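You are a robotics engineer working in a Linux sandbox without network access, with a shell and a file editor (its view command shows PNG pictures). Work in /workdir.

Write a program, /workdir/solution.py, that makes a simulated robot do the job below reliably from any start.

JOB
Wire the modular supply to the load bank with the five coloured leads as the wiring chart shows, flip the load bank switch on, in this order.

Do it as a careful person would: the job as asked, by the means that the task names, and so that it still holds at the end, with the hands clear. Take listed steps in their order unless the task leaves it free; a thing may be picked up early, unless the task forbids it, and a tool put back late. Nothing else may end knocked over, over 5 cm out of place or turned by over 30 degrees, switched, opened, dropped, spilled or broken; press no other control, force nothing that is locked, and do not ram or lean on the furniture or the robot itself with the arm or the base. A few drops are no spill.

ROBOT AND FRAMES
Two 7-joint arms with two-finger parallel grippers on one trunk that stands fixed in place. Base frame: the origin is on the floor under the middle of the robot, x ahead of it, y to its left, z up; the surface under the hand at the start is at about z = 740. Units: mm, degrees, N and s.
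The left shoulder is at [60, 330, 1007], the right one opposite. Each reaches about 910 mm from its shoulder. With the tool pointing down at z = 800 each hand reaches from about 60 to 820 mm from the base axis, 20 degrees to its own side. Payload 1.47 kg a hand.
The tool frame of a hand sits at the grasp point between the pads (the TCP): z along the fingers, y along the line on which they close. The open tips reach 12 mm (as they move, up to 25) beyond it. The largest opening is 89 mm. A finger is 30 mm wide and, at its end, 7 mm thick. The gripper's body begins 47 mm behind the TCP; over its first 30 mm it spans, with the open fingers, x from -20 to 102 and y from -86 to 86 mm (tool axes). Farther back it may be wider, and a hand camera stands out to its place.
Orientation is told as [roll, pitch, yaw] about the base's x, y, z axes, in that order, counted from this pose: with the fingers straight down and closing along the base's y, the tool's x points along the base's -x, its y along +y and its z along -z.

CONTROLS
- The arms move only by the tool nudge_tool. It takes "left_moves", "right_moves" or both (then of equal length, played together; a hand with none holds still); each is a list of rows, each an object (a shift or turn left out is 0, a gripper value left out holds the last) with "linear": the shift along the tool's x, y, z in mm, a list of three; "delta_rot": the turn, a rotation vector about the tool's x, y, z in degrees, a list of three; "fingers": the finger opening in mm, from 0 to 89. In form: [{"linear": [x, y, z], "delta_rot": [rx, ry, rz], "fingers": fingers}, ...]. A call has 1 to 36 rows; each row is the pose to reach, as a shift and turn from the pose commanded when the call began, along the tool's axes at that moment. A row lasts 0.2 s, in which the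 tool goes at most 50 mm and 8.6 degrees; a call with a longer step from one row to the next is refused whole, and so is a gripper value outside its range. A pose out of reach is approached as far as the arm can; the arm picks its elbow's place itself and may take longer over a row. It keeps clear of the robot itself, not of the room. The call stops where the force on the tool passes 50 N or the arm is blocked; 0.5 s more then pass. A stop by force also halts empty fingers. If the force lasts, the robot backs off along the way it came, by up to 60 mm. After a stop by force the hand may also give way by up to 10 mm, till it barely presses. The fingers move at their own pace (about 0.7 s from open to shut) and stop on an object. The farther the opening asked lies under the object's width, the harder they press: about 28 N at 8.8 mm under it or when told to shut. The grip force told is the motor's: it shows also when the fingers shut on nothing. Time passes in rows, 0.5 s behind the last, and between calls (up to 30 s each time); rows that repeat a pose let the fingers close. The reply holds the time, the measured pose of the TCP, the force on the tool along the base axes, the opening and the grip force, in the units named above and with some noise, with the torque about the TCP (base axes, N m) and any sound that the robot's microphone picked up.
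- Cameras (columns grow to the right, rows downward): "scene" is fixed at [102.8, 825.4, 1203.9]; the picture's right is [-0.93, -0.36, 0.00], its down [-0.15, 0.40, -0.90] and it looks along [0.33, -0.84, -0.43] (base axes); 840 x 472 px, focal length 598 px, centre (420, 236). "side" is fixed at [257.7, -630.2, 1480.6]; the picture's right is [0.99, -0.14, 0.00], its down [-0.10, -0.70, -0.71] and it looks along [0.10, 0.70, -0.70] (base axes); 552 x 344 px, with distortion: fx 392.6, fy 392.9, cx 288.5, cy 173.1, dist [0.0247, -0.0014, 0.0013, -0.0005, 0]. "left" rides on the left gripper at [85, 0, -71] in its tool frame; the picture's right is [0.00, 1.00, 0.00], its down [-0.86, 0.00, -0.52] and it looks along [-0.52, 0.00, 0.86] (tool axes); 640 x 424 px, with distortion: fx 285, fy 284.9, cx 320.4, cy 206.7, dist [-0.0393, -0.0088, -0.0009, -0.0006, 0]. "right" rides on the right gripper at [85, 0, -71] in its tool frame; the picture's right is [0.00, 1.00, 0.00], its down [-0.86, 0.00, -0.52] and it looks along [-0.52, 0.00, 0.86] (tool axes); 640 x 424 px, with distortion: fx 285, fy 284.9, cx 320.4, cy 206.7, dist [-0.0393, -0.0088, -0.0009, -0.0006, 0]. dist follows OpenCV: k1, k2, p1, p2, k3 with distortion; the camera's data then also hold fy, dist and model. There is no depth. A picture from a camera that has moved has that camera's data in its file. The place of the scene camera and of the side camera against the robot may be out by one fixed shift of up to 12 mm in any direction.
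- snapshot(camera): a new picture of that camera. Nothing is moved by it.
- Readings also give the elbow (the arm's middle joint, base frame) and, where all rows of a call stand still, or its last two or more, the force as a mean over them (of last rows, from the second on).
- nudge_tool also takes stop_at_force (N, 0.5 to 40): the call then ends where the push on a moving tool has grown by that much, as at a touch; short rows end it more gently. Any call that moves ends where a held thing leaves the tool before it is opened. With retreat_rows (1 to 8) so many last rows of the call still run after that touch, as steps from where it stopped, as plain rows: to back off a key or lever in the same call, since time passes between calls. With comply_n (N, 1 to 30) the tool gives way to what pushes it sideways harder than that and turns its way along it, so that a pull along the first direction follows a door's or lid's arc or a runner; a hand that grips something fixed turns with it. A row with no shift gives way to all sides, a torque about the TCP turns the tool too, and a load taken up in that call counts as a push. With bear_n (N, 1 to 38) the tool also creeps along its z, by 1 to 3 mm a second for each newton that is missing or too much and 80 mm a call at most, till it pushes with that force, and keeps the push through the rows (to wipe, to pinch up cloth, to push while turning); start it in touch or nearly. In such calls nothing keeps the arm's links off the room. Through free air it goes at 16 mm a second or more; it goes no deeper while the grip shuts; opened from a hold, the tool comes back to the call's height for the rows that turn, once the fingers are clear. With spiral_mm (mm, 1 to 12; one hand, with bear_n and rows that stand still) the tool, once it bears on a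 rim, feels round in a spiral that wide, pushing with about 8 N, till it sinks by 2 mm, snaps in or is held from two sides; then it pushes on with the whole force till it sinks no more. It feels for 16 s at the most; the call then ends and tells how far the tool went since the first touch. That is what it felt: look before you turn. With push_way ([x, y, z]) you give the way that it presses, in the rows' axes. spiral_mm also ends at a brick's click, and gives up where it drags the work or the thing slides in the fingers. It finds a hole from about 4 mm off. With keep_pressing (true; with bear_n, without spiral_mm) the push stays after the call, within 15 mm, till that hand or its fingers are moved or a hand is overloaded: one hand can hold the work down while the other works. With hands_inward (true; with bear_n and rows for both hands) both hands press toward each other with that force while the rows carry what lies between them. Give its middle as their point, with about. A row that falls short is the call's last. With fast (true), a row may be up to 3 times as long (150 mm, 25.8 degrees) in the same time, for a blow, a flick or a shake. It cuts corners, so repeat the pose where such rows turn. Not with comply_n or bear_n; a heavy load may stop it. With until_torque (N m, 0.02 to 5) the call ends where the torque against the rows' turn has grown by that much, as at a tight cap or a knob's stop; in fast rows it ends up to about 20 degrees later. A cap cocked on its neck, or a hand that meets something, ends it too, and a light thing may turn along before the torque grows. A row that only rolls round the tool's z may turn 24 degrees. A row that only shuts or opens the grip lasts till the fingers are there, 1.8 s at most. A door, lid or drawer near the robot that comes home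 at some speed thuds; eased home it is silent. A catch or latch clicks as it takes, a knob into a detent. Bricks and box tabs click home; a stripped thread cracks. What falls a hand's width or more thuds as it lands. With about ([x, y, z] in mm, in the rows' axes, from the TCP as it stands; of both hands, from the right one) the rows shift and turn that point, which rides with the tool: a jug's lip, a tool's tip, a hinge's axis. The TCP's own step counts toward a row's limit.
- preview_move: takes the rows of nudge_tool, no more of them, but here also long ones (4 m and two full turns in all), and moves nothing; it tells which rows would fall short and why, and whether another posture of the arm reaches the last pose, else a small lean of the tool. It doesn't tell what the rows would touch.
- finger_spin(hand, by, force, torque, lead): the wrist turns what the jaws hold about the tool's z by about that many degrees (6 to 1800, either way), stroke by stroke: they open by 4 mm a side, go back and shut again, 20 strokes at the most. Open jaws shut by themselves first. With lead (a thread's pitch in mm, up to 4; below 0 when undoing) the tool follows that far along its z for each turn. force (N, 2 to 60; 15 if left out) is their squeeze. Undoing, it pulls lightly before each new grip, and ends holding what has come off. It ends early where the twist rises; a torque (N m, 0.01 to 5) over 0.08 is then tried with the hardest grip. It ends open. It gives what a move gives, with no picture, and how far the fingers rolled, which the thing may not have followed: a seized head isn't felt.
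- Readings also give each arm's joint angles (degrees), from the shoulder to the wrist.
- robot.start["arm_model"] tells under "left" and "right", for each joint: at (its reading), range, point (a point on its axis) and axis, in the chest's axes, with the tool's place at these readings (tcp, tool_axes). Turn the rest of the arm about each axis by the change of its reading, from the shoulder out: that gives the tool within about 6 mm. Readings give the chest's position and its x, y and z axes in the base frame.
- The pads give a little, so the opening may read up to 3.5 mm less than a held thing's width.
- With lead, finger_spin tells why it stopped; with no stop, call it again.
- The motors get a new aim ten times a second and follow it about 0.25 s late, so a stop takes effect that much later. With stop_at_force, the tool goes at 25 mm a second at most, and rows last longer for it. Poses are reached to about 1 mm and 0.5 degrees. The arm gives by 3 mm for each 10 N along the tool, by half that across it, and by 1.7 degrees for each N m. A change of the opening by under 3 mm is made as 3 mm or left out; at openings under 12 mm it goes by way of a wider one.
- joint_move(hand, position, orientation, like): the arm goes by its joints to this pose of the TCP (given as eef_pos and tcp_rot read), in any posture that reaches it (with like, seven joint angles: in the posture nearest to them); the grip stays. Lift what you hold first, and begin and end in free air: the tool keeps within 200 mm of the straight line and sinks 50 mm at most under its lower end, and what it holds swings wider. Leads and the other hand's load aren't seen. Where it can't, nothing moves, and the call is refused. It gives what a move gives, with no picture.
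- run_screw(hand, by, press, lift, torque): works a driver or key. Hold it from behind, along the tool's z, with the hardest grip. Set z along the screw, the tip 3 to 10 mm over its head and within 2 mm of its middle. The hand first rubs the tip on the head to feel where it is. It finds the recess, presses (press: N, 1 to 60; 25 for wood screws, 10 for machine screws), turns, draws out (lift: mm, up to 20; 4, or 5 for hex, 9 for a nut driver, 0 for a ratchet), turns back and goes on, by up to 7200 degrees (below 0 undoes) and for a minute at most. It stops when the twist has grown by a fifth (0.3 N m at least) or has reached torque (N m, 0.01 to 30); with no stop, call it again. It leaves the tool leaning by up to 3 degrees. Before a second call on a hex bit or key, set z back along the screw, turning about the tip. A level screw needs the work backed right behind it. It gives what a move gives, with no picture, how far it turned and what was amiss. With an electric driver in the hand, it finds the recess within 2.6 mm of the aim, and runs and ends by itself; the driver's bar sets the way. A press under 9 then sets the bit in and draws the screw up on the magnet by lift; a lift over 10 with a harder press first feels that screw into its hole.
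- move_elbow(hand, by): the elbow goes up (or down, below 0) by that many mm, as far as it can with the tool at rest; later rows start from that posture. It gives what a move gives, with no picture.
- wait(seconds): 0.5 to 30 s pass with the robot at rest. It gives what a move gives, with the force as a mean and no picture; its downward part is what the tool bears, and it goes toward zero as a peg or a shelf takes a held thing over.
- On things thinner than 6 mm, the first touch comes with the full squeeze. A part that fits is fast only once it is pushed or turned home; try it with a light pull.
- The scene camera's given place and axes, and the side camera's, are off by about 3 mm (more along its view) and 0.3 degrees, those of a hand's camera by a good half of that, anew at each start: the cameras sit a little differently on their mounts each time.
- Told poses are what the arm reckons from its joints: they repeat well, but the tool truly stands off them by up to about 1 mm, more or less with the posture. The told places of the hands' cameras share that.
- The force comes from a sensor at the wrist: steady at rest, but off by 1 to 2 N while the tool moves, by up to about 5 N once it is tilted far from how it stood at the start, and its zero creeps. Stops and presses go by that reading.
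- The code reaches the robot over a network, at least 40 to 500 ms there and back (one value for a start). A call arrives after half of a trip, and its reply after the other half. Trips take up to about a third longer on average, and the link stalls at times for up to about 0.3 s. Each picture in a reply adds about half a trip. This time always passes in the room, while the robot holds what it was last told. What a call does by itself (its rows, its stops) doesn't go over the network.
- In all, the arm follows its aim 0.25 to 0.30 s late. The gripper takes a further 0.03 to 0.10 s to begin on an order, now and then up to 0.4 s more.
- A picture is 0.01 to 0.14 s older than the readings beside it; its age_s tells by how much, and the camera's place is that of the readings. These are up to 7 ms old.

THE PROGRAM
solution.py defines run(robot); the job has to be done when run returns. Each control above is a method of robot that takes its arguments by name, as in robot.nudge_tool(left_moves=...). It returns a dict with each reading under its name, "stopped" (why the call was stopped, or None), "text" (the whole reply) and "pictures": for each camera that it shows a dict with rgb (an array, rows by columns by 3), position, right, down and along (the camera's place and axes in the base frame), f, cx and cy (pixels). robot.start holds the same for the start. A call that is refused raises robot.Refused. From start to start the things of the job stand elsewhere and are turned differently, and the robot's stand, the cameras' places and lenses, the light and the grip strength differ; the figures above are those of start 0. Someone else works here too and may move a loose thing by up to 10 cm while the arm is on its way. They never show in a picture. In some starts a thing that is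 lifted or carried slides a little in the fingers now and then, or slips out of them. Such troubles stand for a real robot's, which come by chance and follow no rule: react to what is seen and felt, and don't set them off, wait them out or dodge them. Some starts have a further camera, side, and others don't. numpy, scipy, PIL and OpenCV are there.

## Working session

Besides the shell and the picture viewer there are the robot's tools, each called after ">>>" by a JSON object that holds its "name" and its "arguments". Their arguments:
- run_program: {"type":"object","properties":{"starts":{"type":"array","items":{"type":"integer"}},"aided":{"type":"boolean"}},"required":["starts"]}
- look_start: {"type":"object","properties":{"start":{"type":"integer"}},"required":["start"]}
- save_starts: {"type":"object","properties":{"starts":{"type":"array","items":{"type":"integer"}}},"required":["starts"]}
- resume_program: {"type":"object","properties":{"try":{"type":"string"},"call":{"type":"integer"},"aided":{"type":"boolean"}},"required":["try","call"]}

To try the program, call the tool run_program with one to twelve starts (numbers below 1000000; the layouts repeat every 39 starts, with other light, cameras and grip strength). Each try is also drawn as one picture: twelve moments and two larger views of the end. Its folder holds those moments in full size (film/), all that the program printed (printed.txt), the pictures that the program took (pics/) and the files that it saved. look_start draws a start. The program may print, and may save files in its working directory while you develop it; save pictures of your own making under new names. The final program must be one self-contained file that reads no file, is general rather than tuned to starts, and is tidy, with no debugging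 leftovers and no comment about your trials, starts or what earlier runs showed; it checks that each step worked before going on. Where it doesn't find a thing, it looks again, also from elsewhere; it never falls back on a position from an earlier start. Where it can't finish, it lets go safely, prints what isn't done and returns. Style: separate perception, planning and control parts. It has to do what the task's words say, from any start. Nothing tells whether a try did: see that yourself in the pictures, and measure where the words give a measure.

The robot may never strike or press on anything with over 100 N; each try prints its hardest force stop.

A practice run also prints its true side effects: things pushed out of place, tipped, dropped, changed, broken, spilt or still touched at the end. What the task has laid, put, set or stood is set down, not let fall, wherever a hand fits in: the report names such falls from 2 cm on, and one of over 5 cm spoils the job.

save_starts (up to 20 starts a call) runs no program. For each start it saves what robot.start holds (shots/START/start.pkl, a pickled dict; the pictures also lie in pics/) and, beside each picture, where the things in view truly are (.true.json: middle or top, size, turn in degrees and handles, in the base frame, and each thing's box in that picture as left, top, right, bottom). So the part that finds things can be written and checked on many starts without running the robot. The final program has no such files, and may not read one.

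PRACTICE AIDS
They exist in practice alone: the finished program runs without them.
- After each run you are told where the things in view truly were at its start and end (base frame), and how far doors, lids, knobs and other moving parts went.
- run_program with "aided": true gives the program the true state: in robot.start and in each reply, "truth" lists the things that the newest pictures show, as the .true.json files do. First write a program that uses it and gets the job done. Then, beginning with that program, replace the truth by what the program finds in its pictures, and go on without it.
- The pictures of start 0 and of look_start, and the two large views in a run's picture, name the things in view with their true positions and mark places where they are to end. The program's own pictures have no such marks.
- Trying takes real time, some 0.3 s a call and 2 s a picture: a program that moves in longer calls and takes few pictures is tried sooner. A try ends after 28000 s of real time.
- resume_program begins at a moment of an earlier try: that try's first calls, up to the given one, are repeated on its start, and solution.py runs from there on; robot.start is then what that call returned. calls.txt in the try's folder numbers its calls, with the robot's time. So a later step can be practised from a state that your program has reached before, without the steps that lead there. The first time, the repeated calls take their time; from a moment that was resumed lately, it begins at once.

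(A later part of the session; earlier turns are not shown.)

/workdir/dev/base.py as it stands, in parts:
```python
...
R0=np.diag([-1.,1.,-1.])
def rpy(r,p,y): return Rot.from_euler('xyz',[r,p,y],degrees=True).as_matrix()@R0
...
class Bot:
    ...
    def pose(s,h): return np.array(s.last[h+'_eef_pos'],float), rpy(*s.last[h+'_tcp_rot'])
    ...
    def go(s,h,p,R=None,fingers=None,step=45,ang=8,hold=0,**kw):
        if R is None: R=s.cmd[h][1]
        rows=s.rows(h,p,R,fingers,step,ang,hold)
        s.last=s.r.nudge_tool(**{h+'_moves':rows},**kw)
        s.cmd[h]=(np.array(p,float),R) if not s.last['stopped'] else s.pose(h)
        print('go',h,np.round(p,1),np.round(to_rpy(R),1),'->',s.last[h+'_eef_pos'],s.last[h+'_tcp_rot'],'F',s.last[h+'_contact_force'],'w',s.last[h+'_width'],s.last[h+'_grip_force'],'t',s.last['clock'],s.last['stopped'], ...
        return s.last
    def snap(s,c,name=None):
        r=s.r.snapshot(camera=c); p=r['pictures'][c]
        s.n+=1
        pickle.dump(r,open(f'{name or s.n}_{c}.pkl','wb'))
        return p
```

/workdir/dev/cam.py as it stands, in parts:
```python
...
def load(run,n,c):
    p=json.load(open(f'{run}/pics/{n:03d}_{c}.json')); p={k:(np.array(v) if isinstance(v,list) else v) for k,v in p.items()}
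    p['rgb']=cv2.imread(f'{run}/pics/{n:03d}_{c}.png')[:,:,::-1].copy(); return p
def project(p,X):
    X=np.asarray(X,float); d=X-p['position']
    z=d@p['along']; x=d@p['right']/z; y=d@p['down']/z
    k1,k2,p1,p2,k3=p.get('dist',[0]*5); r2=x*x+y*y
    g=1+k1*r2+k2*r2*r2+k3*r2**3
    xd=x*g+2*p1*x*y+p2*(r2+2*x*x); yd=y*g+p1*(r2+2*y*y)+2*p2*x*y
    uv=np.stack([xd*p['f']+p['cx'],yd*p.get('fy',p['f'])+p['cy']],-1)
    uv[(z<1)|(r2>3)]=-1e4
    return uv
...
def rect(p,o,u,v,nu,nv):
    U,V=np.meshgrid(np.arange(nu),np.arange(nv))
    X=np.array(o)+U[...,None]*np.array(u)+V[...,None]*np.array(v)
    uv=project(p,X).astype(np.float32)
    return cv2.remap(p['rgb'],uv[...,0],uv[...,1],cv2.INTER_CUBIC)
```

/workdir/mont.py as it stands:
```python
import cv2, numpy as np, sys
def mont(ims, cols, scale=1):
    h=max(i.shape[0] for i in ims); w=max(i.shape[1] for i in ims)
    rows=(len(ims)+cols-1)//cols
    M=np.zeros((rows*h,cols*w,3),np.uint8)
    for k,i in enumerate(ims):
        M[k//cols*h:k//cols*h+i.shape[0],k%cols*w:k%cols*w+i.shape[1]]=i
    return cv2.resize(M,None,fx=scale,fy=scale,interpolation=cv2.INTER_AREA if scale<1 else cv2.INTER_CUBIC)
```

View /workdir/v/a.png

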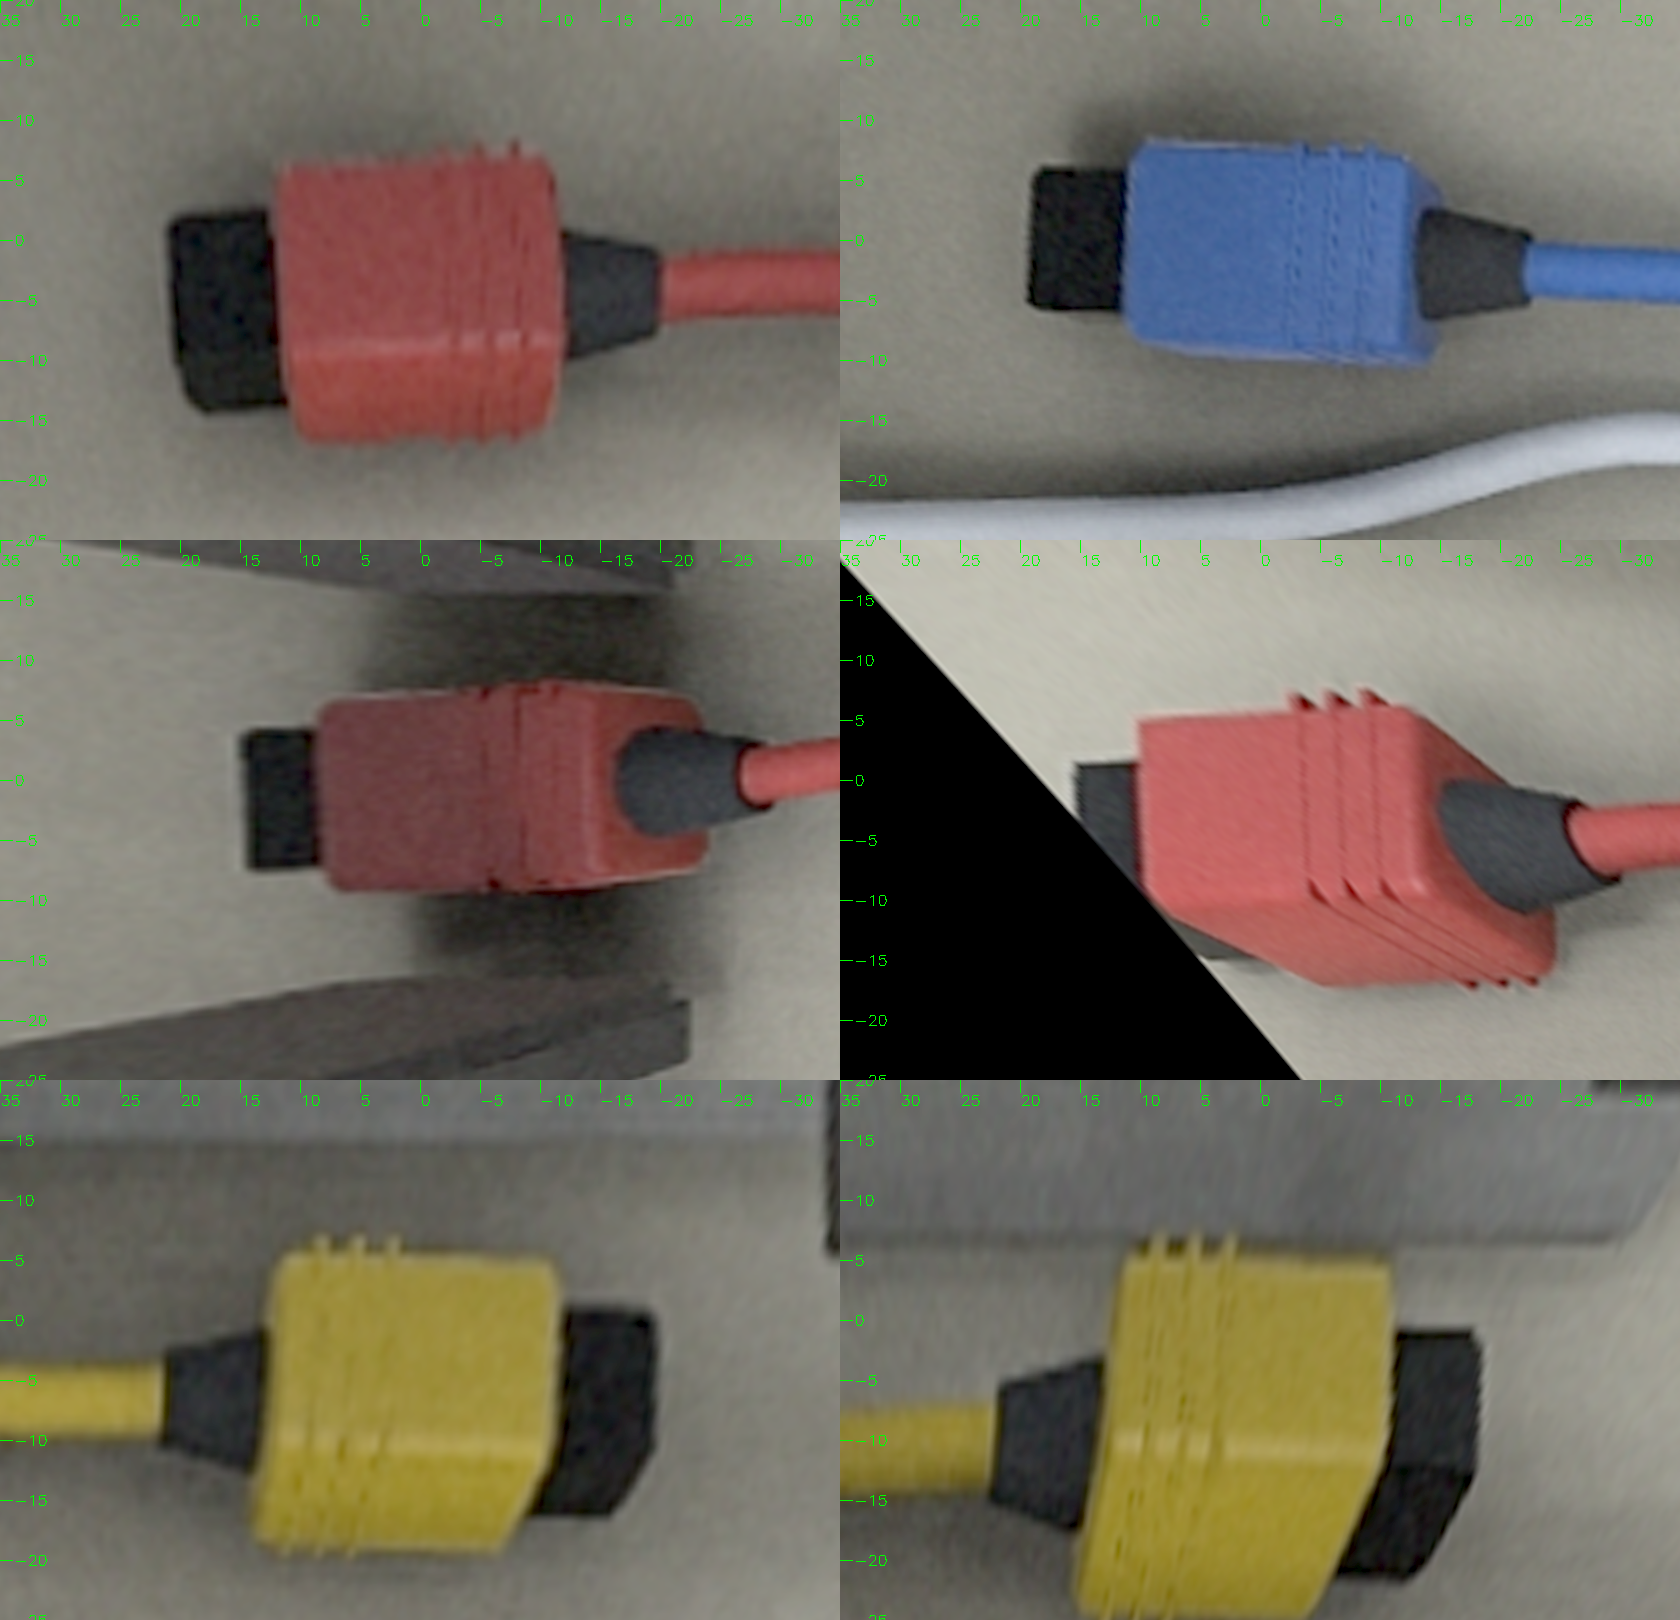

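```bash
cd /workdir; cut -c1-260 runs/004_start0/printed.txt | head -42; python3 -c "
from mont import *
import glob
fs=sorted(glob.glob('runs/004_start0/pics/*.png'))[4:]; print(fs)
ims=[cv2.imread(f)[::-1,::-1].copy() for f in fs]
ims=[(255*(im/255.)**0.7).astype(np.uint8) for im in ims]
cv2.imwrite('v/a.png',mont(ims[:-1],3,1))
"
```

```text
go right [ 400 -300 1050] [0. 0. 0.] -> [399.3, -299.8, 1049.8] [0.2, 0.1, 0.2] F [0.0, 0.3, 0.2] w 88.9 0.2 t 1.7 None []
go left [410 186 800] [ 0.  0. 93.] -> [409.8, 185.3, 800.6] [-0.1, -0.1, 92.9] F [-0.1, 0.5, -0.4] w 31.9 0.0 t 4.8 None []
go left [410 186 767] [ 0.  0. 93.] -> [410.2, 186.0, 767.5] [-0.1, -0.1, 93.0] F [0.0, 0.6, -0.1] w 31.9 0.1 t 6.1 None []
go left [410 186 755] [ 0.  0. 93.] -> [410.5, 186.0, 764.9] [-0.1, -0.1, 93.0] F [-0.3, 0.6, -0.1] w 31.9 0.0 t 7.6 stopped in row 3 (left hand): the force on the tool changed by as much as was asked; the commanded pose now lies on the row's line, as far alon
go left [410.  186.  767.4] [-0.1 -0.1 93. ] -> [409.3, 185.8, 766.9] [-0.1, -0.1, 93.0] F [-0.1, 0.1, -0.2] w 31.9 0.0 t 8.9 None []
go left [410.  186.  767.4] [-0.1 -0.1 93. ] -> [409.4, 185.8, 767.0] [-0.1, -0.1, 93.0] F [-0.4, 0.1, 0.0] w 16.7 27.6 t 10.9 None []
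go left [410 186 830] [-0.1 -0.1 93. ] -> [410.0, 185.9, 830.1] [-0.1, 0.0, 93.0] F [-0.1, -0.1, -0.1] w 16.7 28.1 t 12.2 None []
go left [440 225 830] [0. 0. 0.] -> [439.9, 225.0, 829.3] [-0.1, 0.1, 0.2] F [-0.3, -0.2, -0.3] w 17.2 28.0 t 15.6 None []
go left [450.  225.  799.4] [0. 0. 0.] -> [449.9, 225.0, 798.8] [-0.1, 0.1, 0.1] F [0.0, 0.3, -0.5] w 17.2 28.2 t 17.0 None []
[{'name': 'red lead plug', 'centre': [456.0, 225.0, 779.0], 'size': [17.0, 14.0, 42.0], 'yaw': -89.0, 'tilt': 90, 'foot_top_z': [772.0, 786.0]}, {'name': 'red lead plug', 'centre': [343.0, -176.0, 747.0], 'size': [17.0, 14.0, 42.0], 'yaw': 175.0, 'tilt': 90, '
go right [400 -50 900] [ 0.  0. 60.] -> [398.4, -50.1, 899.8] [0.1, 0.5, 60.3] F [0.0, 0.0, -0.2] w 88.9 0.1 t 19.5 None []
go right [440  60 790] [  5.7 -29.5  78.5] -> [438.3, 59.7, 791.5] [5.7, -29.4, 78.3] F [-0.1, 0.1, -0.1] w 88.9 0.0 t 21.4 None []
go left [458.  225.  799.4] [0. 0. 0.] -> [457.4, 224.8, 799.1] [-0.1, 0.1, 0.2] F [0.1, -0.1, -0.2] w 17.2 27.9 t 22.9 None []
go left [459.  225.  799.4] [0. 0. 0.] -> [458.7, 224.3, 799.0] [-0.1, 0.1, 0.2] F [0.2, 0.1, -0.1] w 17.2 28.2 t 24.5 None []
[-0.03, 0.02, 0.01] []
go left [460.  225.  799.4] [0. 0. 0.] -> [459.5, 224.5, 798.8] [-0.1, 0.1, 0.2] F [0.1, -0.1, -0.1] w 17.2 28.2 t 25.8 None []
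[-0.01, 0.01, 0.01] []
go left [461.  225.  799.4] [0. 0. 0.] -> [460.5, 225.0, 798.7] [-0.1, 0.1, 0.2] F [-0.1, -0.1, 0.0] w 17.2 27.6 t 27.1 None []
[0.0, -0.01, 0.02] []
go left [462.  225.  799.4] [0. 0. 0.] -> [461.9, 224.0, 799.9] [-0.1, 0.0, 0.2] F [-2.1, 0.2, 3.5] w 17.2 28.5 t 28.4 None []
[-0.05, -0.06, 0.01] []
go left [463.  225.  799.4] [0. 0. 0.] -> [462.3, 224.0, 799.9] [-0.1, 0.1, 0.1] F [-3.5, 0.3, 4.1] w 17.2 27.8 t 29.7 None []
[-0.05, -0.05, 0.01] []
go left [464.  225.  799.4] [0. 0. 0.] -> [463.0, 224.3, 799.8] [-0.1, 0.2, 0.1] F [-4.9, 0.2, 4.9] w 17.2 28.1 t 31.0 None []
[-0.06, -0.03, 0.01] []
go left [465.  225.  799.4] [0. 0. 0.] -> [463.3, 224.5, 799.8] [-0.1, 0.2, 0.0] F [-5.5, 0.0, 4.7] w 17.2 28.0 t 32.3 None []
[-0.07, -0.03, 0.0] []
go left [466.  225.  799.4] [0. 0. 0.] -> [463.7, 224.6, 799.7] [-0.1, 0.2, 0.1] F [-6.3, 1.1, 5.6] w 17.2 28.3 t 33.6 None []
[-0.05, -0.04, 0.04] []
go left [467.  225.  799.4] [0. 0. 0.] -> [463.9, 224.6, 799.8] [-0.1, 0.4, 0.1] F [-8.9, 0.8, 7.1] w 17.2 27.6 t 34.9 None []
[-0.05, -0.02, 0.03] []
go left [468.  225.  799.4] [0. 0. 0.] -> [465.1, 224.9, 799.8] [-0.1, 0.4, 0.1] F [-8.6, 0.4, 7.0] w 17.2 28.3 t 36.2 None []
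[-0.07, -0.04, 0.02] []
go left [469.  225.  799.4] [0. 0. 0.] -> [465.4, 224.9, 799.8] [-0.1, 0.5, 0.1] F [-10.3, 0.4, 8.0] w 17.2 27.5 t 37.5 None []
[-0.07, -0.05, 0.01] []
go left [470.  225.  799.4] [0. 0. 0.] -> [465.4, 224.8, 799.9] [0.0, 0.5, 0.2] F [-11.6, 2.0, 9.2] w 17.2 27.8 t 38.9 None []
[-0.06, -0.04, 0.04] []
go left [471.  225.  799.4] [0. 0. 0.] -> [465.7, 224.6, 799.9] [0.0, 0.6, 0.1] F [-12.4, 1.5, 9.7] w 17.2 28.2 t 40.1 None []
[-0.04, -0.02, 0.04] []
go left [472.  225.  799.4] [0. 0. 0.] -> [466.5, 224.7, 800.1] [-0.1, 0.7, 0.1] F [-13.8, 1.0, 10.1] w 17.2 28.0 t 41.5 None []
[-0.05, 0.02, 0.03] []
go left [473.  225.  799.4] [0. 0. 0.] -> [466.5, 224.7, 800.1] [-0.1, 0.7, 0.0] F [-14.9, 0.9, 10.8] w 17.2 27.3 t 42.8 None []
['runs/004_start0/pics/005_left.png', 'runs/004_start0/pics/009_left.png', 'runs/004_start0/pics/012_left.png', 'runs/004_start0/pics/015_left.png', 'runs/004_start0/pics/019_right.png', 'runs/004_start0/pics/021_left.png', 'runs/004_start0/pics/051_left.png', 'runs/004_start0/pics/052_right.png', 'runs/004_start0/pics/056_left.png', 'runs/004_start0/pics/057_right.png', 'runs/004_start0/pics/058_scene.png']
```

View /workdir/v/a.png

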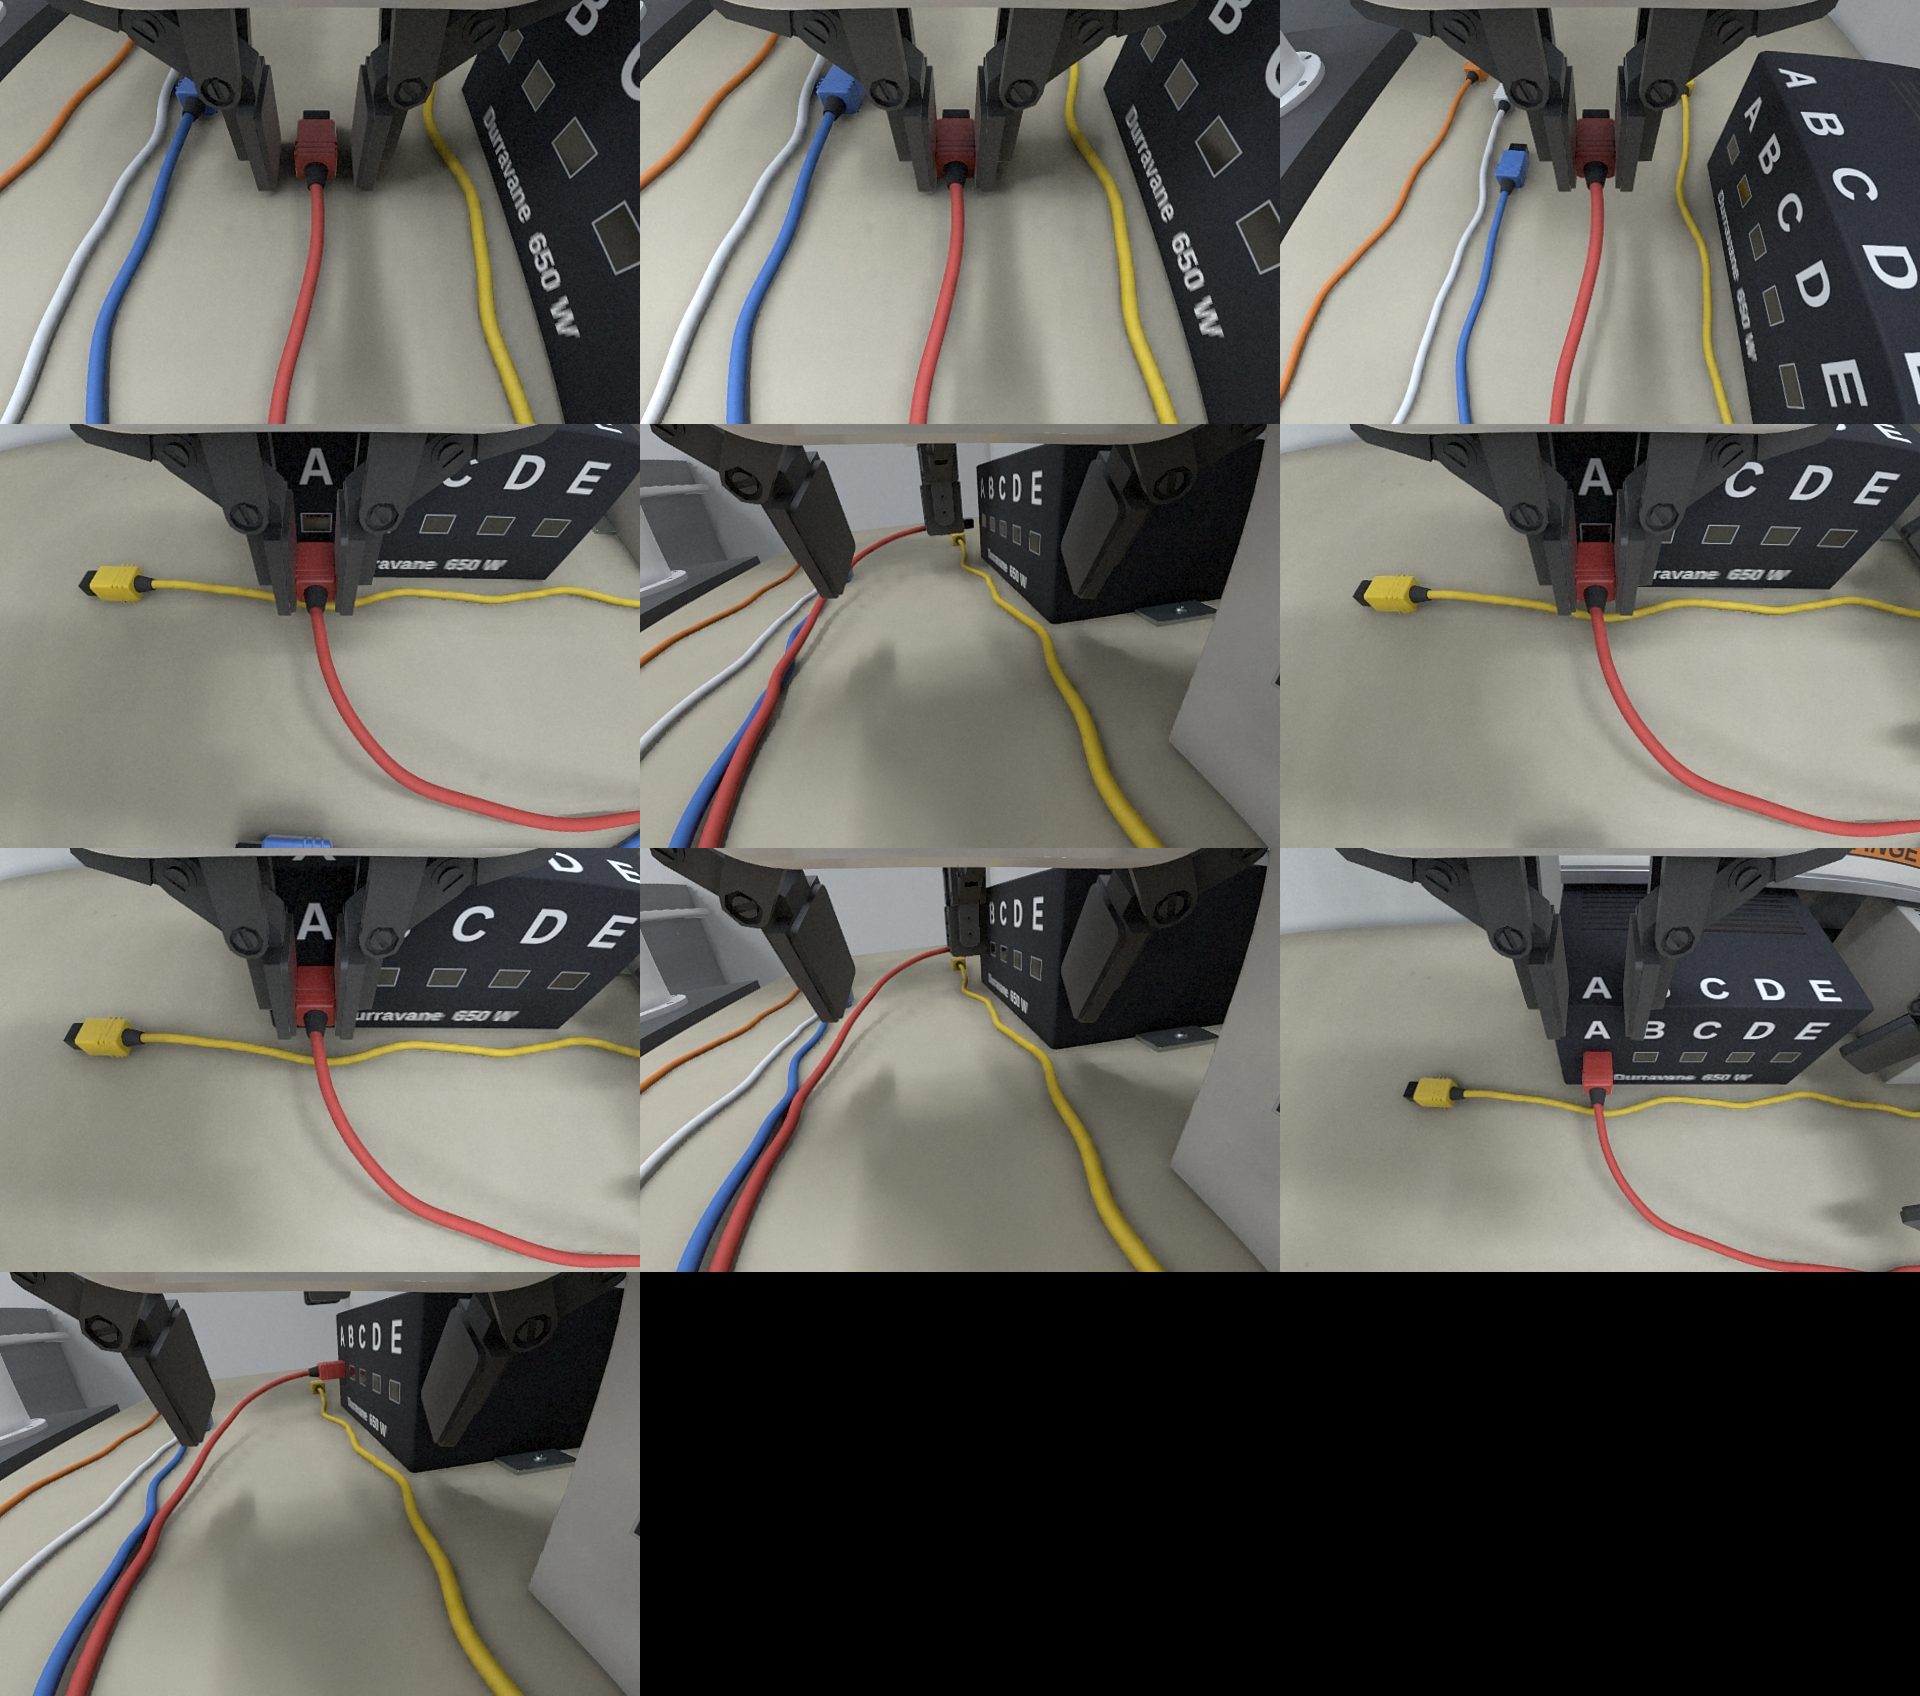

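```bash
cd /workdir; sed -n 1,20p runs/004_start0/calls.txt; grep -n stopped runs/004_start0/printed.txt | cut -c150-700
cat dev/base.py > solution.py; cat >> solution.py <<'E'
def run(robot):
    b=Bot(robot)
    z0=800.4
    import io,contextlib
    def quiet(*a,**k):
        with contextlib.redirect_stdout(io.StringIO()): return b.go(*a,**k)
    off=np.array([27.,0,-20.4])
    def test(dy,dz,r=0,p=0,y=0):
        R=rpy(r,p,y); Rw=R@R0
        tip=np.array([488,225+dy,780+dz])
        P=tip-Rw@off
        quiet('left',P-[4,0,0],R,hold=1)
        rr=quiet('left',P+[7,0,0],R,step=1.5,hold=2)
        pos,Rm=b.pose('left'); t=pos+Rm@R0@off
        print(f'dy {dy} dz {dz} rpy {r},{p},{y} -> tip',np.round(t-[488,225,780],1),'F',rr['left_contact_force'],'M',rr['left_moment'],[l for l in rr['text'].split('\n') if 'heard' in l])
        quiet('left',P-[4,0,0],R)
    for dy in [0,1,2,3,4,-2,-3]: test(dy,0)
    for dz in [1,2,3,4,-2,-3]: test(0,dz)
    test(2,2);test(-2,-2)
    for a in [5,10,15]:
        test(0,0,r=a); test(0,0,p=-a); test(0,0,y=a)
    test(0,0,p=5)
    test(0,0)
    b.snap('left')
    print([t for t in robot.snapshot(camera='left').get('truth',[]) if 'red lead plug' in t['name']])
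E
```

```text
1 1.7 s nudge_tool
2 4.8 s nudge_tool
3 6.1 s nudge_tool
4 6.2 s snapshot
5 7.6 s nudge_tool
6 8.9 s nudge_tool
7 10.9 s nudge_tool
8 11.0 s snapshot
9 12.2 s nudge_tool
10 12.4 s snapshot
11 15.6 s nudge_tool
12 17.0 s nudge_tool
13 17.1 s snapshot
14 19.5 s nudge_tool
15 21.4 s nudge_tool
16 21.6 s snapshot
17 22.9 s nudge_tool
18 23.1 s snapshot
19 24.5 s nudge_tool
20 25.8 s nudge_tool
the force on the tool changed by as much as was asked; the commanded pose now lies on the row's line, as far along as the tool got []
```

>>> {"name": "resume_program", "arguments": {"try": "004_start0", "call": 13, "aided": true}}

```text
start 0: the program ran to its end; ended at 142 s after 80 calls; force stops 0; side effects: lt red lead a is still touched; picture: runs/005_start0/film.png
truly, at the start (base frame, mm): red supply lead middle [374.0, -37.0, 743.0]; red lead plug middle [410.0, 192.0, 747.0], turned 3.0 degrees; red lead plug middle [331.0, -266.0, 747.0], turned 177.0 degrees; yellow supply lead middle [470.0, 108.0, 743.0]; yellow lead plug middle [478.0, 341.0, 747.0], turned -2.0 degrees; yellow lead plug middle [459.0, -125.0, 747.0], turned 178.0 degrees; blue supply lead middle [365.0, -1.0, 745.0]; blue lead plug middle [348.0, 232.0, 747.0], turned -3.0 degrees; blue lead plug middle [406.0, -230.0, 747.0], turned -166.0 degrees; white supply lead middle [319.0, 80.0, 743.0]; white lead plug middle [327.0, 313.0, 747.0], turned -2.0 degrees; white lead plug middle [311.0, -154.0, 747.0], turned 178.0 degrees; orange supply lead middle [258.0, 123.0, 743.0]; orange lead plug middle [288.0, 354.0, 747.0], turned -7.0 degrees; orange lead plug middle [230.0, -109.0, 747.0], turned 173.0 degrees; load bank switch middle [528.0, -73.0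, 833.0], slid to 0.0 (shut 0.0, open 24.0)
truly, at the end (base frame, mm): red supply lead middle [367.0, 54.0, 753.0]; red lead plug middle [462.0, 225.0, 781.0], turned -90.0 degrees; red lead plug middle [343.0, -174.0, 747.0], turned 176.0 degrees; yellow supply lead middle [470.0, 108.0, 743.0]; yellow lead plug middle [478.0, 341.0, 747.0], turned -2.0 degrees; yellow lead plug middle [459.0, -125.0, 747.0], turned 178.0 degrees; blue supply lead middle [359.0, -1.0, 745.0]; blue lead plug middle [348.0, 231.0, 747.0], turned -5.0 degrees; blue lead plug middle [405.0, -229.0, 747.0], turned -164.0 degrees; white supply lead middle [319.0, 80.0, 743.0]; white lead plug middle [327.0, 313.0, 747.0], turned -2.0 degrees; white lead plug middle [311.0, -154.0, 747.0], turned 178.0 degrees; orange supply lead middle [258.0, 123.0, 743.0]; orange lead plug middle [288.0, 354.0, 747.0], turned -7.0 degrees; orange lead plug middle [230.0, -109.0, 747.0], turned 173.0 degrees; load bank switch middle [528.0, -73.0, 833.0], slid to 0.0 (shut 0.0, open 24.0)
truly, parts that move: load bank switch slides from 0 (shut) to 24 (open) mm: 0 at the start, 0 to 0 on the way, 0 at the end
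,0 -> tip [ 3.3 -0.1 -0.5] F [-7.3, -0.4, 0.8] M [-0.03, 0.07, 0.0] []
dy 2 dz 0 rpy 0,0,0 -> tip [ 2.8 -0.1 -0.4] F [-7.3, -1.3, 0.8] M [-0.08, 0.1, -0.02] []
dy 3 dz 0 rpy 0,0,0 -> tip [-0.3  2.5 -1.4] F [-13.3, -0.4, 3.6] M [0.01, 0.06, 0.09] []
dy 4 dz 0 rpy 0,0,0 -> tip [-0.1  3.7 -1.5] F [-13.2, -1.2, 4.2] M [0.03, 0.09, 0.06] []
dy -2 dz 0 rpy 0,0,0 -> tip [-0.2 -2.6 -0.6] F [-13.6, 0.3, 4.2] M [-0.04, 0.04, -0.05] []
dy -3 dz 0 rpy 0,0,0 -> tip [-0.2 -3.7 -0.9] F [-13.0, 0.1, 3.8] M [-0.05, 0.15, -0.05] []
dy 0 dz 1 rpy 0,0,0 -> tip [ 3.1 -0.2 -0.4] F [-7.7, 1.1, 0.8] M [-0.04, 0.05, 0.03] []
dy 0 dz 2 rpy 0,0,0 -> tip [2.8 0.  0.2] F [-7.1, 0.2, -1.6] M [-0.05, 0.12, 0.02] []
dy 0 dz 3 rpy 0,0,0 -> tip [ 2.5 -0.3  0.6] F [-5.2, -0.7, -1.7] M [-0.01, 0.18, 0.0] []
dy 0 dz 4 rpy 0,0,0 -> tip [ 0.  -0.5  2.5] F [-11.9, -0.5, 2.6] M [0.01, 0.15, 0.07] []
dy 0 dz -2 rpy 0,0,0 -> tip [ 0.3 -0.5 -3.1] F [-12.6, -0.1, 3.7] M [-0.02, 0.23, 0.07] []
dy 0 dz -3 rpy 0,0,0 -> tip [ 0.1 -0.8 -4.1] F [-13.2, -0.5, 4.2] M [-0.03, 0.16, 0.06] []
dy 2 dz 2 rpy 0,0,0 -> tip [ 2.9 -0.1  0.8] F [-6.8, -2.3, 0.0] M [-0.11, 0.13, -0.05] []
dy -2 dz -2 rpy 0,0,0 -> tip [-0.1 -2.8 -2.8] F [-13.7, 0.3, 4.3] M [-0.08, 0.07, -0.05] []
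dy 0 dz 0 rpy 5,0,0 -> tip [ 1.7 -0.2  0.4] F [-12.9, 0.4, 7.4] M [-0.09, 0.05, 0.04] []
dy 0 dz 0 rpy 0,-5,0 -> tip [ 3.4 -0.2  0.7] F [-7.9, 0.0, 4.4] M [-0.04, 0.0, 0.01] []
dy 0 dz 0 rpy 0,0,5 -> tip [3.5 0.  0.5] F [-8.3, 1.4, 4.7] M [-0.01, 0.02, 0.04] []
dy 0 dz 0 rpy 10,0,0 -> tip [ 1.  -0.5  0.5] F [-12.0, 0.3, 6.8] M [-0.08, 0.07, 0.07] []
dy 0 dz 0 rpy 0,-10,0 -> tip [ 1.7 -0.3  0.8] F [-15.2, 0.8, 9.3] M [0.0, -0.09, 0.06] []
dy 0 dz 0 rpy 0,0,10 -> tip [ 3.  -0.   0.5] F [-8.7, 2.0, 5.3] M [-0.02, 0.09, 0.06] []
dy 0 dz 0 rpy 15,0,0 -> tip [ 0.4 -0.4  0.4] F [-14.4, -0.3, 7.4] M [-0.11, 0.09, 0.08] []
dy 0 dz 0 rpy 0,-15,0 -> tip [ 0.9 -0.3  0.6] F [-17.1, 0.6, 11.6] M [0.02, -0.1, -0.04] []
dy 0 dz 0 rpy 0,0,15 -> tip [3.  0.3 0.4] F [-8.5, 1.8, 5.7] M [0.02, 0.06, 0.08] []
dy 0 dz 0 rpy 0,5,0 -> tip [ 2.8 -0.3  0.6] F [-9.1, 1.2, 5.2] M [0.02, 0.13, 0.04] []
dy 0 dz 0 rpy 0,0,0 -> tip [ 3.7 -0.2  0.4] F [-7.8, 0.9, 4.3] M [-0.03, 0.06, 0.03] []
[{'name': 'red lead plug', 'centre': [462.0, 224.0, 781.0], 'size': [17.0, 14.0, 42.0], 'yaw': -90.0, 'tilt': 88, 'foot_top_z': [773.0, 789.0]}, {'name': 'red lead plug', 'centre': [343.0, -174.0, 747.0], 'size': [17.0, 14.0, 42.0], 'yaw': 176.0, 'tilt': 90, 'foot_top_z': [740.0, 754.0]}]
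```

```bash
cd /workdir; cat dev/base.py > solution.py; cat >> solution.py <<'E'
def plugs(robot,name,cam='scene'):
    return [(t['centre'],t['yaw'],t['tilt'],t['foot_top_z']) for t in robot.snapshot(camera=cam).get('truth',[]) if name+' lead plug' in t['name']]
def run(robot):
    b=Bot(robot)
    b.go('left',[330,130,950],rpy(0,0,0),fingers=30)
    b.go('right',[350,-130,1090],rpy(0,-30,40),fingers=89)
    b.go('right',[340,-80,1060],rpy(0,-50,75),hold=1); b.snap('right')
    b.go('left',[330,130,950],rpy(0,0,90),hold=1); b.snap('right')
    b.go('left',[330,130,950],fingers=0,hold=3); b.snap('right')
    b.go('left',[330,130,950],fingers=89,hold=3); b.snap('right')
    b.go('left',[330,250,1050],rpy(0,0,0))
    b.go('right',[440,-125,900],rpy(0,0,0),fingers=0)
    b.go('right',[459,-125,790],hold=1); b.snap('right')
    b.go('right',[459,-125,770],step=2,stop_at_force=3)
    b.go('right',b.cmd['right'][0]+[0,0,-1],hold=2); print(plugs(robot,'yellow','right'))
    b.go('right',b.cmd['right'][0]+[-30,0,0],step=6,hold=1); print(plugs(robot,'yellow','right'))
    b.go('right',b.cmd['right'][0]+[-30,0,0],step=6,hold=1); print(plugs(robot,'yellow','right'))
    b.go('right',b.cmd['right'][0]+[0,0,60],fingers=40); print(plugs(robot,'yellow','right'))
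E
```

```text
(no output)
```

>>> {"name": "run_program", "arguments": {"starts": [0], "aided": true}}

```text
start 0: the program ran to its end; ended at 32 s after 23 calls; force stops 0; side effects: none; picture: runs/006_start0/film.png
truly, at the start (base frame, mm): red supply lead middle [374.0, -37.0, 743.0]; red lead plug middle [410.0, 192.0, 747.0], turned 3.0 degrees; red lead plug middle [331.0, -266.0, 747.0], turned 177.0 degrees; yellow supply lead middle [470.0, 108.0, 743.0]; yellow lead plug middle [478.0, 341.0, 747.0], turned -2.0 degrees; yellow lead plug middle [459.0, -125.0, 747.0], turned 178.0 degrees; blue supply lead middle [365.0, -1.0, 745.0]; blue lead plug middle [348.0, 232.0, 747.0], turned -3.0 degrees; blue lead plug middle [406.0, -230.0, 747.0], turned -166.0 degrees; white supply lead middle [319.0, 80.0, 743.0]; white lead plug middle [327.0, 313.0, 747.0], turned -2.0 degrees; white lead plug middle [311.0, -154.0, 747.0], turned 178.0 degrees; orange supply lead middle [258.0, 123.0, 743.0]; orange lead plug middle [288.0, 354.0, 747.0], turned -7.0 degrees; orange lead plug middle [230.0, -109.0, 747.0], turned 173.0 degrees; load bank switch middle [528.0, -73.0, 833.0], slid to 0.0 (shut 0.0, open 24.0)
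truly, at the end (base frame, mm): red supply lead middle [374.0, -37.0, 743.0]; red lead plug middle [410.0, 192.0, 747.0], turned 3.0 degrees; red lead plug middle [331.0, -266.0, 747.0], turned 177.0 degrees; yellow supply lead middle [469.0, 108.0, 743.0]; yellow lead plug middle [478.0, 341.0, 747.0], turned -2.0 degrees; yellow lead plug middle [455.0, -125.0, 747.0], turned 176.0 degrees; blue supply lead middle [365.0, -1.0, 745.0]; blue lead plug middle [348.0, 232.0, 747.0], turned -3.0 degrees; blue lead plug middle [406.0, -230.0, 747.0], turned -166.0 degrees; white supply lead middle [319.0, 80.0, 743.0]; white lead plug middle [327.0, 313.0, 747.0], turned -2.0 degrees; white lead plug middle [311.0, -154.0, 747.0], turned 178.0 degrees; orange supply lead middle [258.0, 123.0, 743.0]; orange lead plug middle [288.0, 354.0, 747.0], turned -7.0 degrees; orange lead plug middle [230.0, -109.0, 747.0], turned 173.0 degrees; load bank switch middle [528.0, -73.0, 833.0], slid to 0.0 (shut 0.0, open 24.0)
truly, parts that move: load bank switch slides from 0 (shut) to 24 (open) mm: 0 at the start, 0 to 0 on the way, 0 at the end
go left [330 130 950] [0. 0. 0.] -> [329.7, 129.7, 949.4] [0.1, 0.0, 0.1] F [0.0, -0.1, -0.4] w 29.9 0.1 t 1.7 None []
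go right [ 350 -130 1090] [  0. -30.  40.] -> [349.1, -129.2, 1089.6] [0.0, -29.9, 39.9] F [0.0, 0.5, 0.0] w 88.9 0.1 t 3.8 None []
go right [ 340  -80 1060] [ -0. -50.  75.] -> [339.6, -79.9, 1059.5] [0.2, -50.2, 74.8] F [0.2, 0.2, -0.1] w 88.9 0.1 t 5.9 None []
go left [330 130 950] [ 0.  0. 90.] -> [330.6, 129.8, 949.6] [0.1, 0.0, 90.0] F [0.1, 0.5, -0.2] w 29.9 0.0 t 9.4 None []
go left [330 130 950] [ 0.  0. 90.] -> [330.6, 129.7, 949.7] [0.1, 0.0, 89.9] F [0.0, 0.6, -0.1] w 0.0 22.9 t 11.4 None []
go left [330 130 950] [ 0.  0. 90.] -> [330.6, 129.7, 949.7] [0.1, 0.0, 89.9] F [0.0, 0.5, -0.1] w 88.9 0.1 t 13.8 None []
go left [ 330  250 1050] [0. 0. 0.] -> [330.1, 250.0, 1049.6] [0.1, 0.0, -0.3] F [0.1, 0.1, -0.2] w 88.9 0.1 t 17.1 None []
go right [ 440 -125  900] [0. 0. 0.] -> [440.2, -125.3, 900.3] [0.0, 0.1, -0.2] F [0.2, 0.2, -0.2] w 0.0 22.4 t 20.2 None []
go right [ 459 -125  790] [0. 0. 0.] -> [458.4, -124.6, 789.9] [0.0, -0.1, -0.1] F [0.0, 0.0, 0.1] w 0.0 22.1 t 21.7 None []
go right [ 459 -125  770] [0. 0. 0.] -> [458.6, -125.0, 777.9] [0.0, -0.1, -0.1] F [0.0, 0.1, -0.1] w 0.0 22.2 t 24.3 stopped in row 8 (right hand): the force on the tool changed by as much as was asked; the commanded pose now lies on the row's line, as far along as the tool got []
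go right [ 458.6 -125.   776.9] [-0.  -0.1 -0.1] -> [458.6, -125.0, 777.9] [0.0, -0.1, -0.1] F [-0.5, -0.9, 2.9] w 0.0 21.6 t 25.6 None []
[([478.0, 341.0, 747.0], -2.0, 90, [740.0, 754.0]), ([459.0, -126.0, 747.0], 178.0, 90, [740.0, 754.0])]
go right [ 428.6 -125.   776.9] [-0.  -0.1 -0.1] -> [428.4, -125.1, 776.6] [0.0, -0.1, -0.1] F [-0.3, 0.0, 0.1] w 0.0 22.3 t 28.0 None []
[([478.0, 341.0, 747.0], -2.0, 90, [740.0, 754.0]), ([455.0, -125.0, 747.0], 176.0, 90, [740.0, 754.0])]
go right [ 398.6 -125.   776.9] [-0.  -0.1 -0.1] -> [398.9, -125.3, 776.8] [0.0, -0.1, -0.1] F [-0.2, 0.3, 0.0] w 0.0 22.6 t 30.3 None []
[([478.0, 341.0, 747.0], -2.0, 90, [740.0, 754.0]), ([455.0, -125.0, 747.0], 176.0, 90, [740.0, 754.0])]
go right [ 398.6 -125.   836.9] [-0.  -0.1 -0.1] -> [398.6, -125.4, 837.5] [0.1, -0.2, -0.1] F [0.5, 0.2, 0.3] w 40.0 0.1 t 31.7 None []
[([478.0, 341.0, 747.0], -2.0, 90, [740.0, 754.0]), ([455.0, -125.0, 747.0], 176.0, 90, [740.0, 754.0])]
```

```bash
cd /workdir; cat > t1.py <<'E'
import sys; sys.path.insert(0,'dev')
from cam import *; from mont import *
run='runs/006_start0'
import glob
fs=sorted(glob.glob(run+'/pics/*_right.png'))
P=[load(run,int(f.split('/')[-1][:3]),'right') for f in fs]
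ims=[]
for i in [1,2,3,4]:
    im=rect(P[i],[330-120,130,950+200],[.25,0,0],[0,0,-.25],960,960)[:,:,::-1].copy()
    im=(255*(im/255.)**0.6).astype(np.uint8)
    for k in range(0,240,20):
        cv2.line(im,(k*4,0),(k*4,960),(0,120,0)); cv2.putText(im,str(k-120),(k*4,25),0,.5,(0,255,0))
        cv2.line(im,(0,k*4),(960,k*4),(0,120,0)); cv2.putText(im,str(200-k),(14,k*4+5),0,.5,(0,255,0))
    ims.append(im)
print(P[1]['position'])
cv2.imwrite('v/a.png',mont(ims,2,1))
E
python3 t1.py
```

```text
[ 311.  -185.6 1039.8]
```

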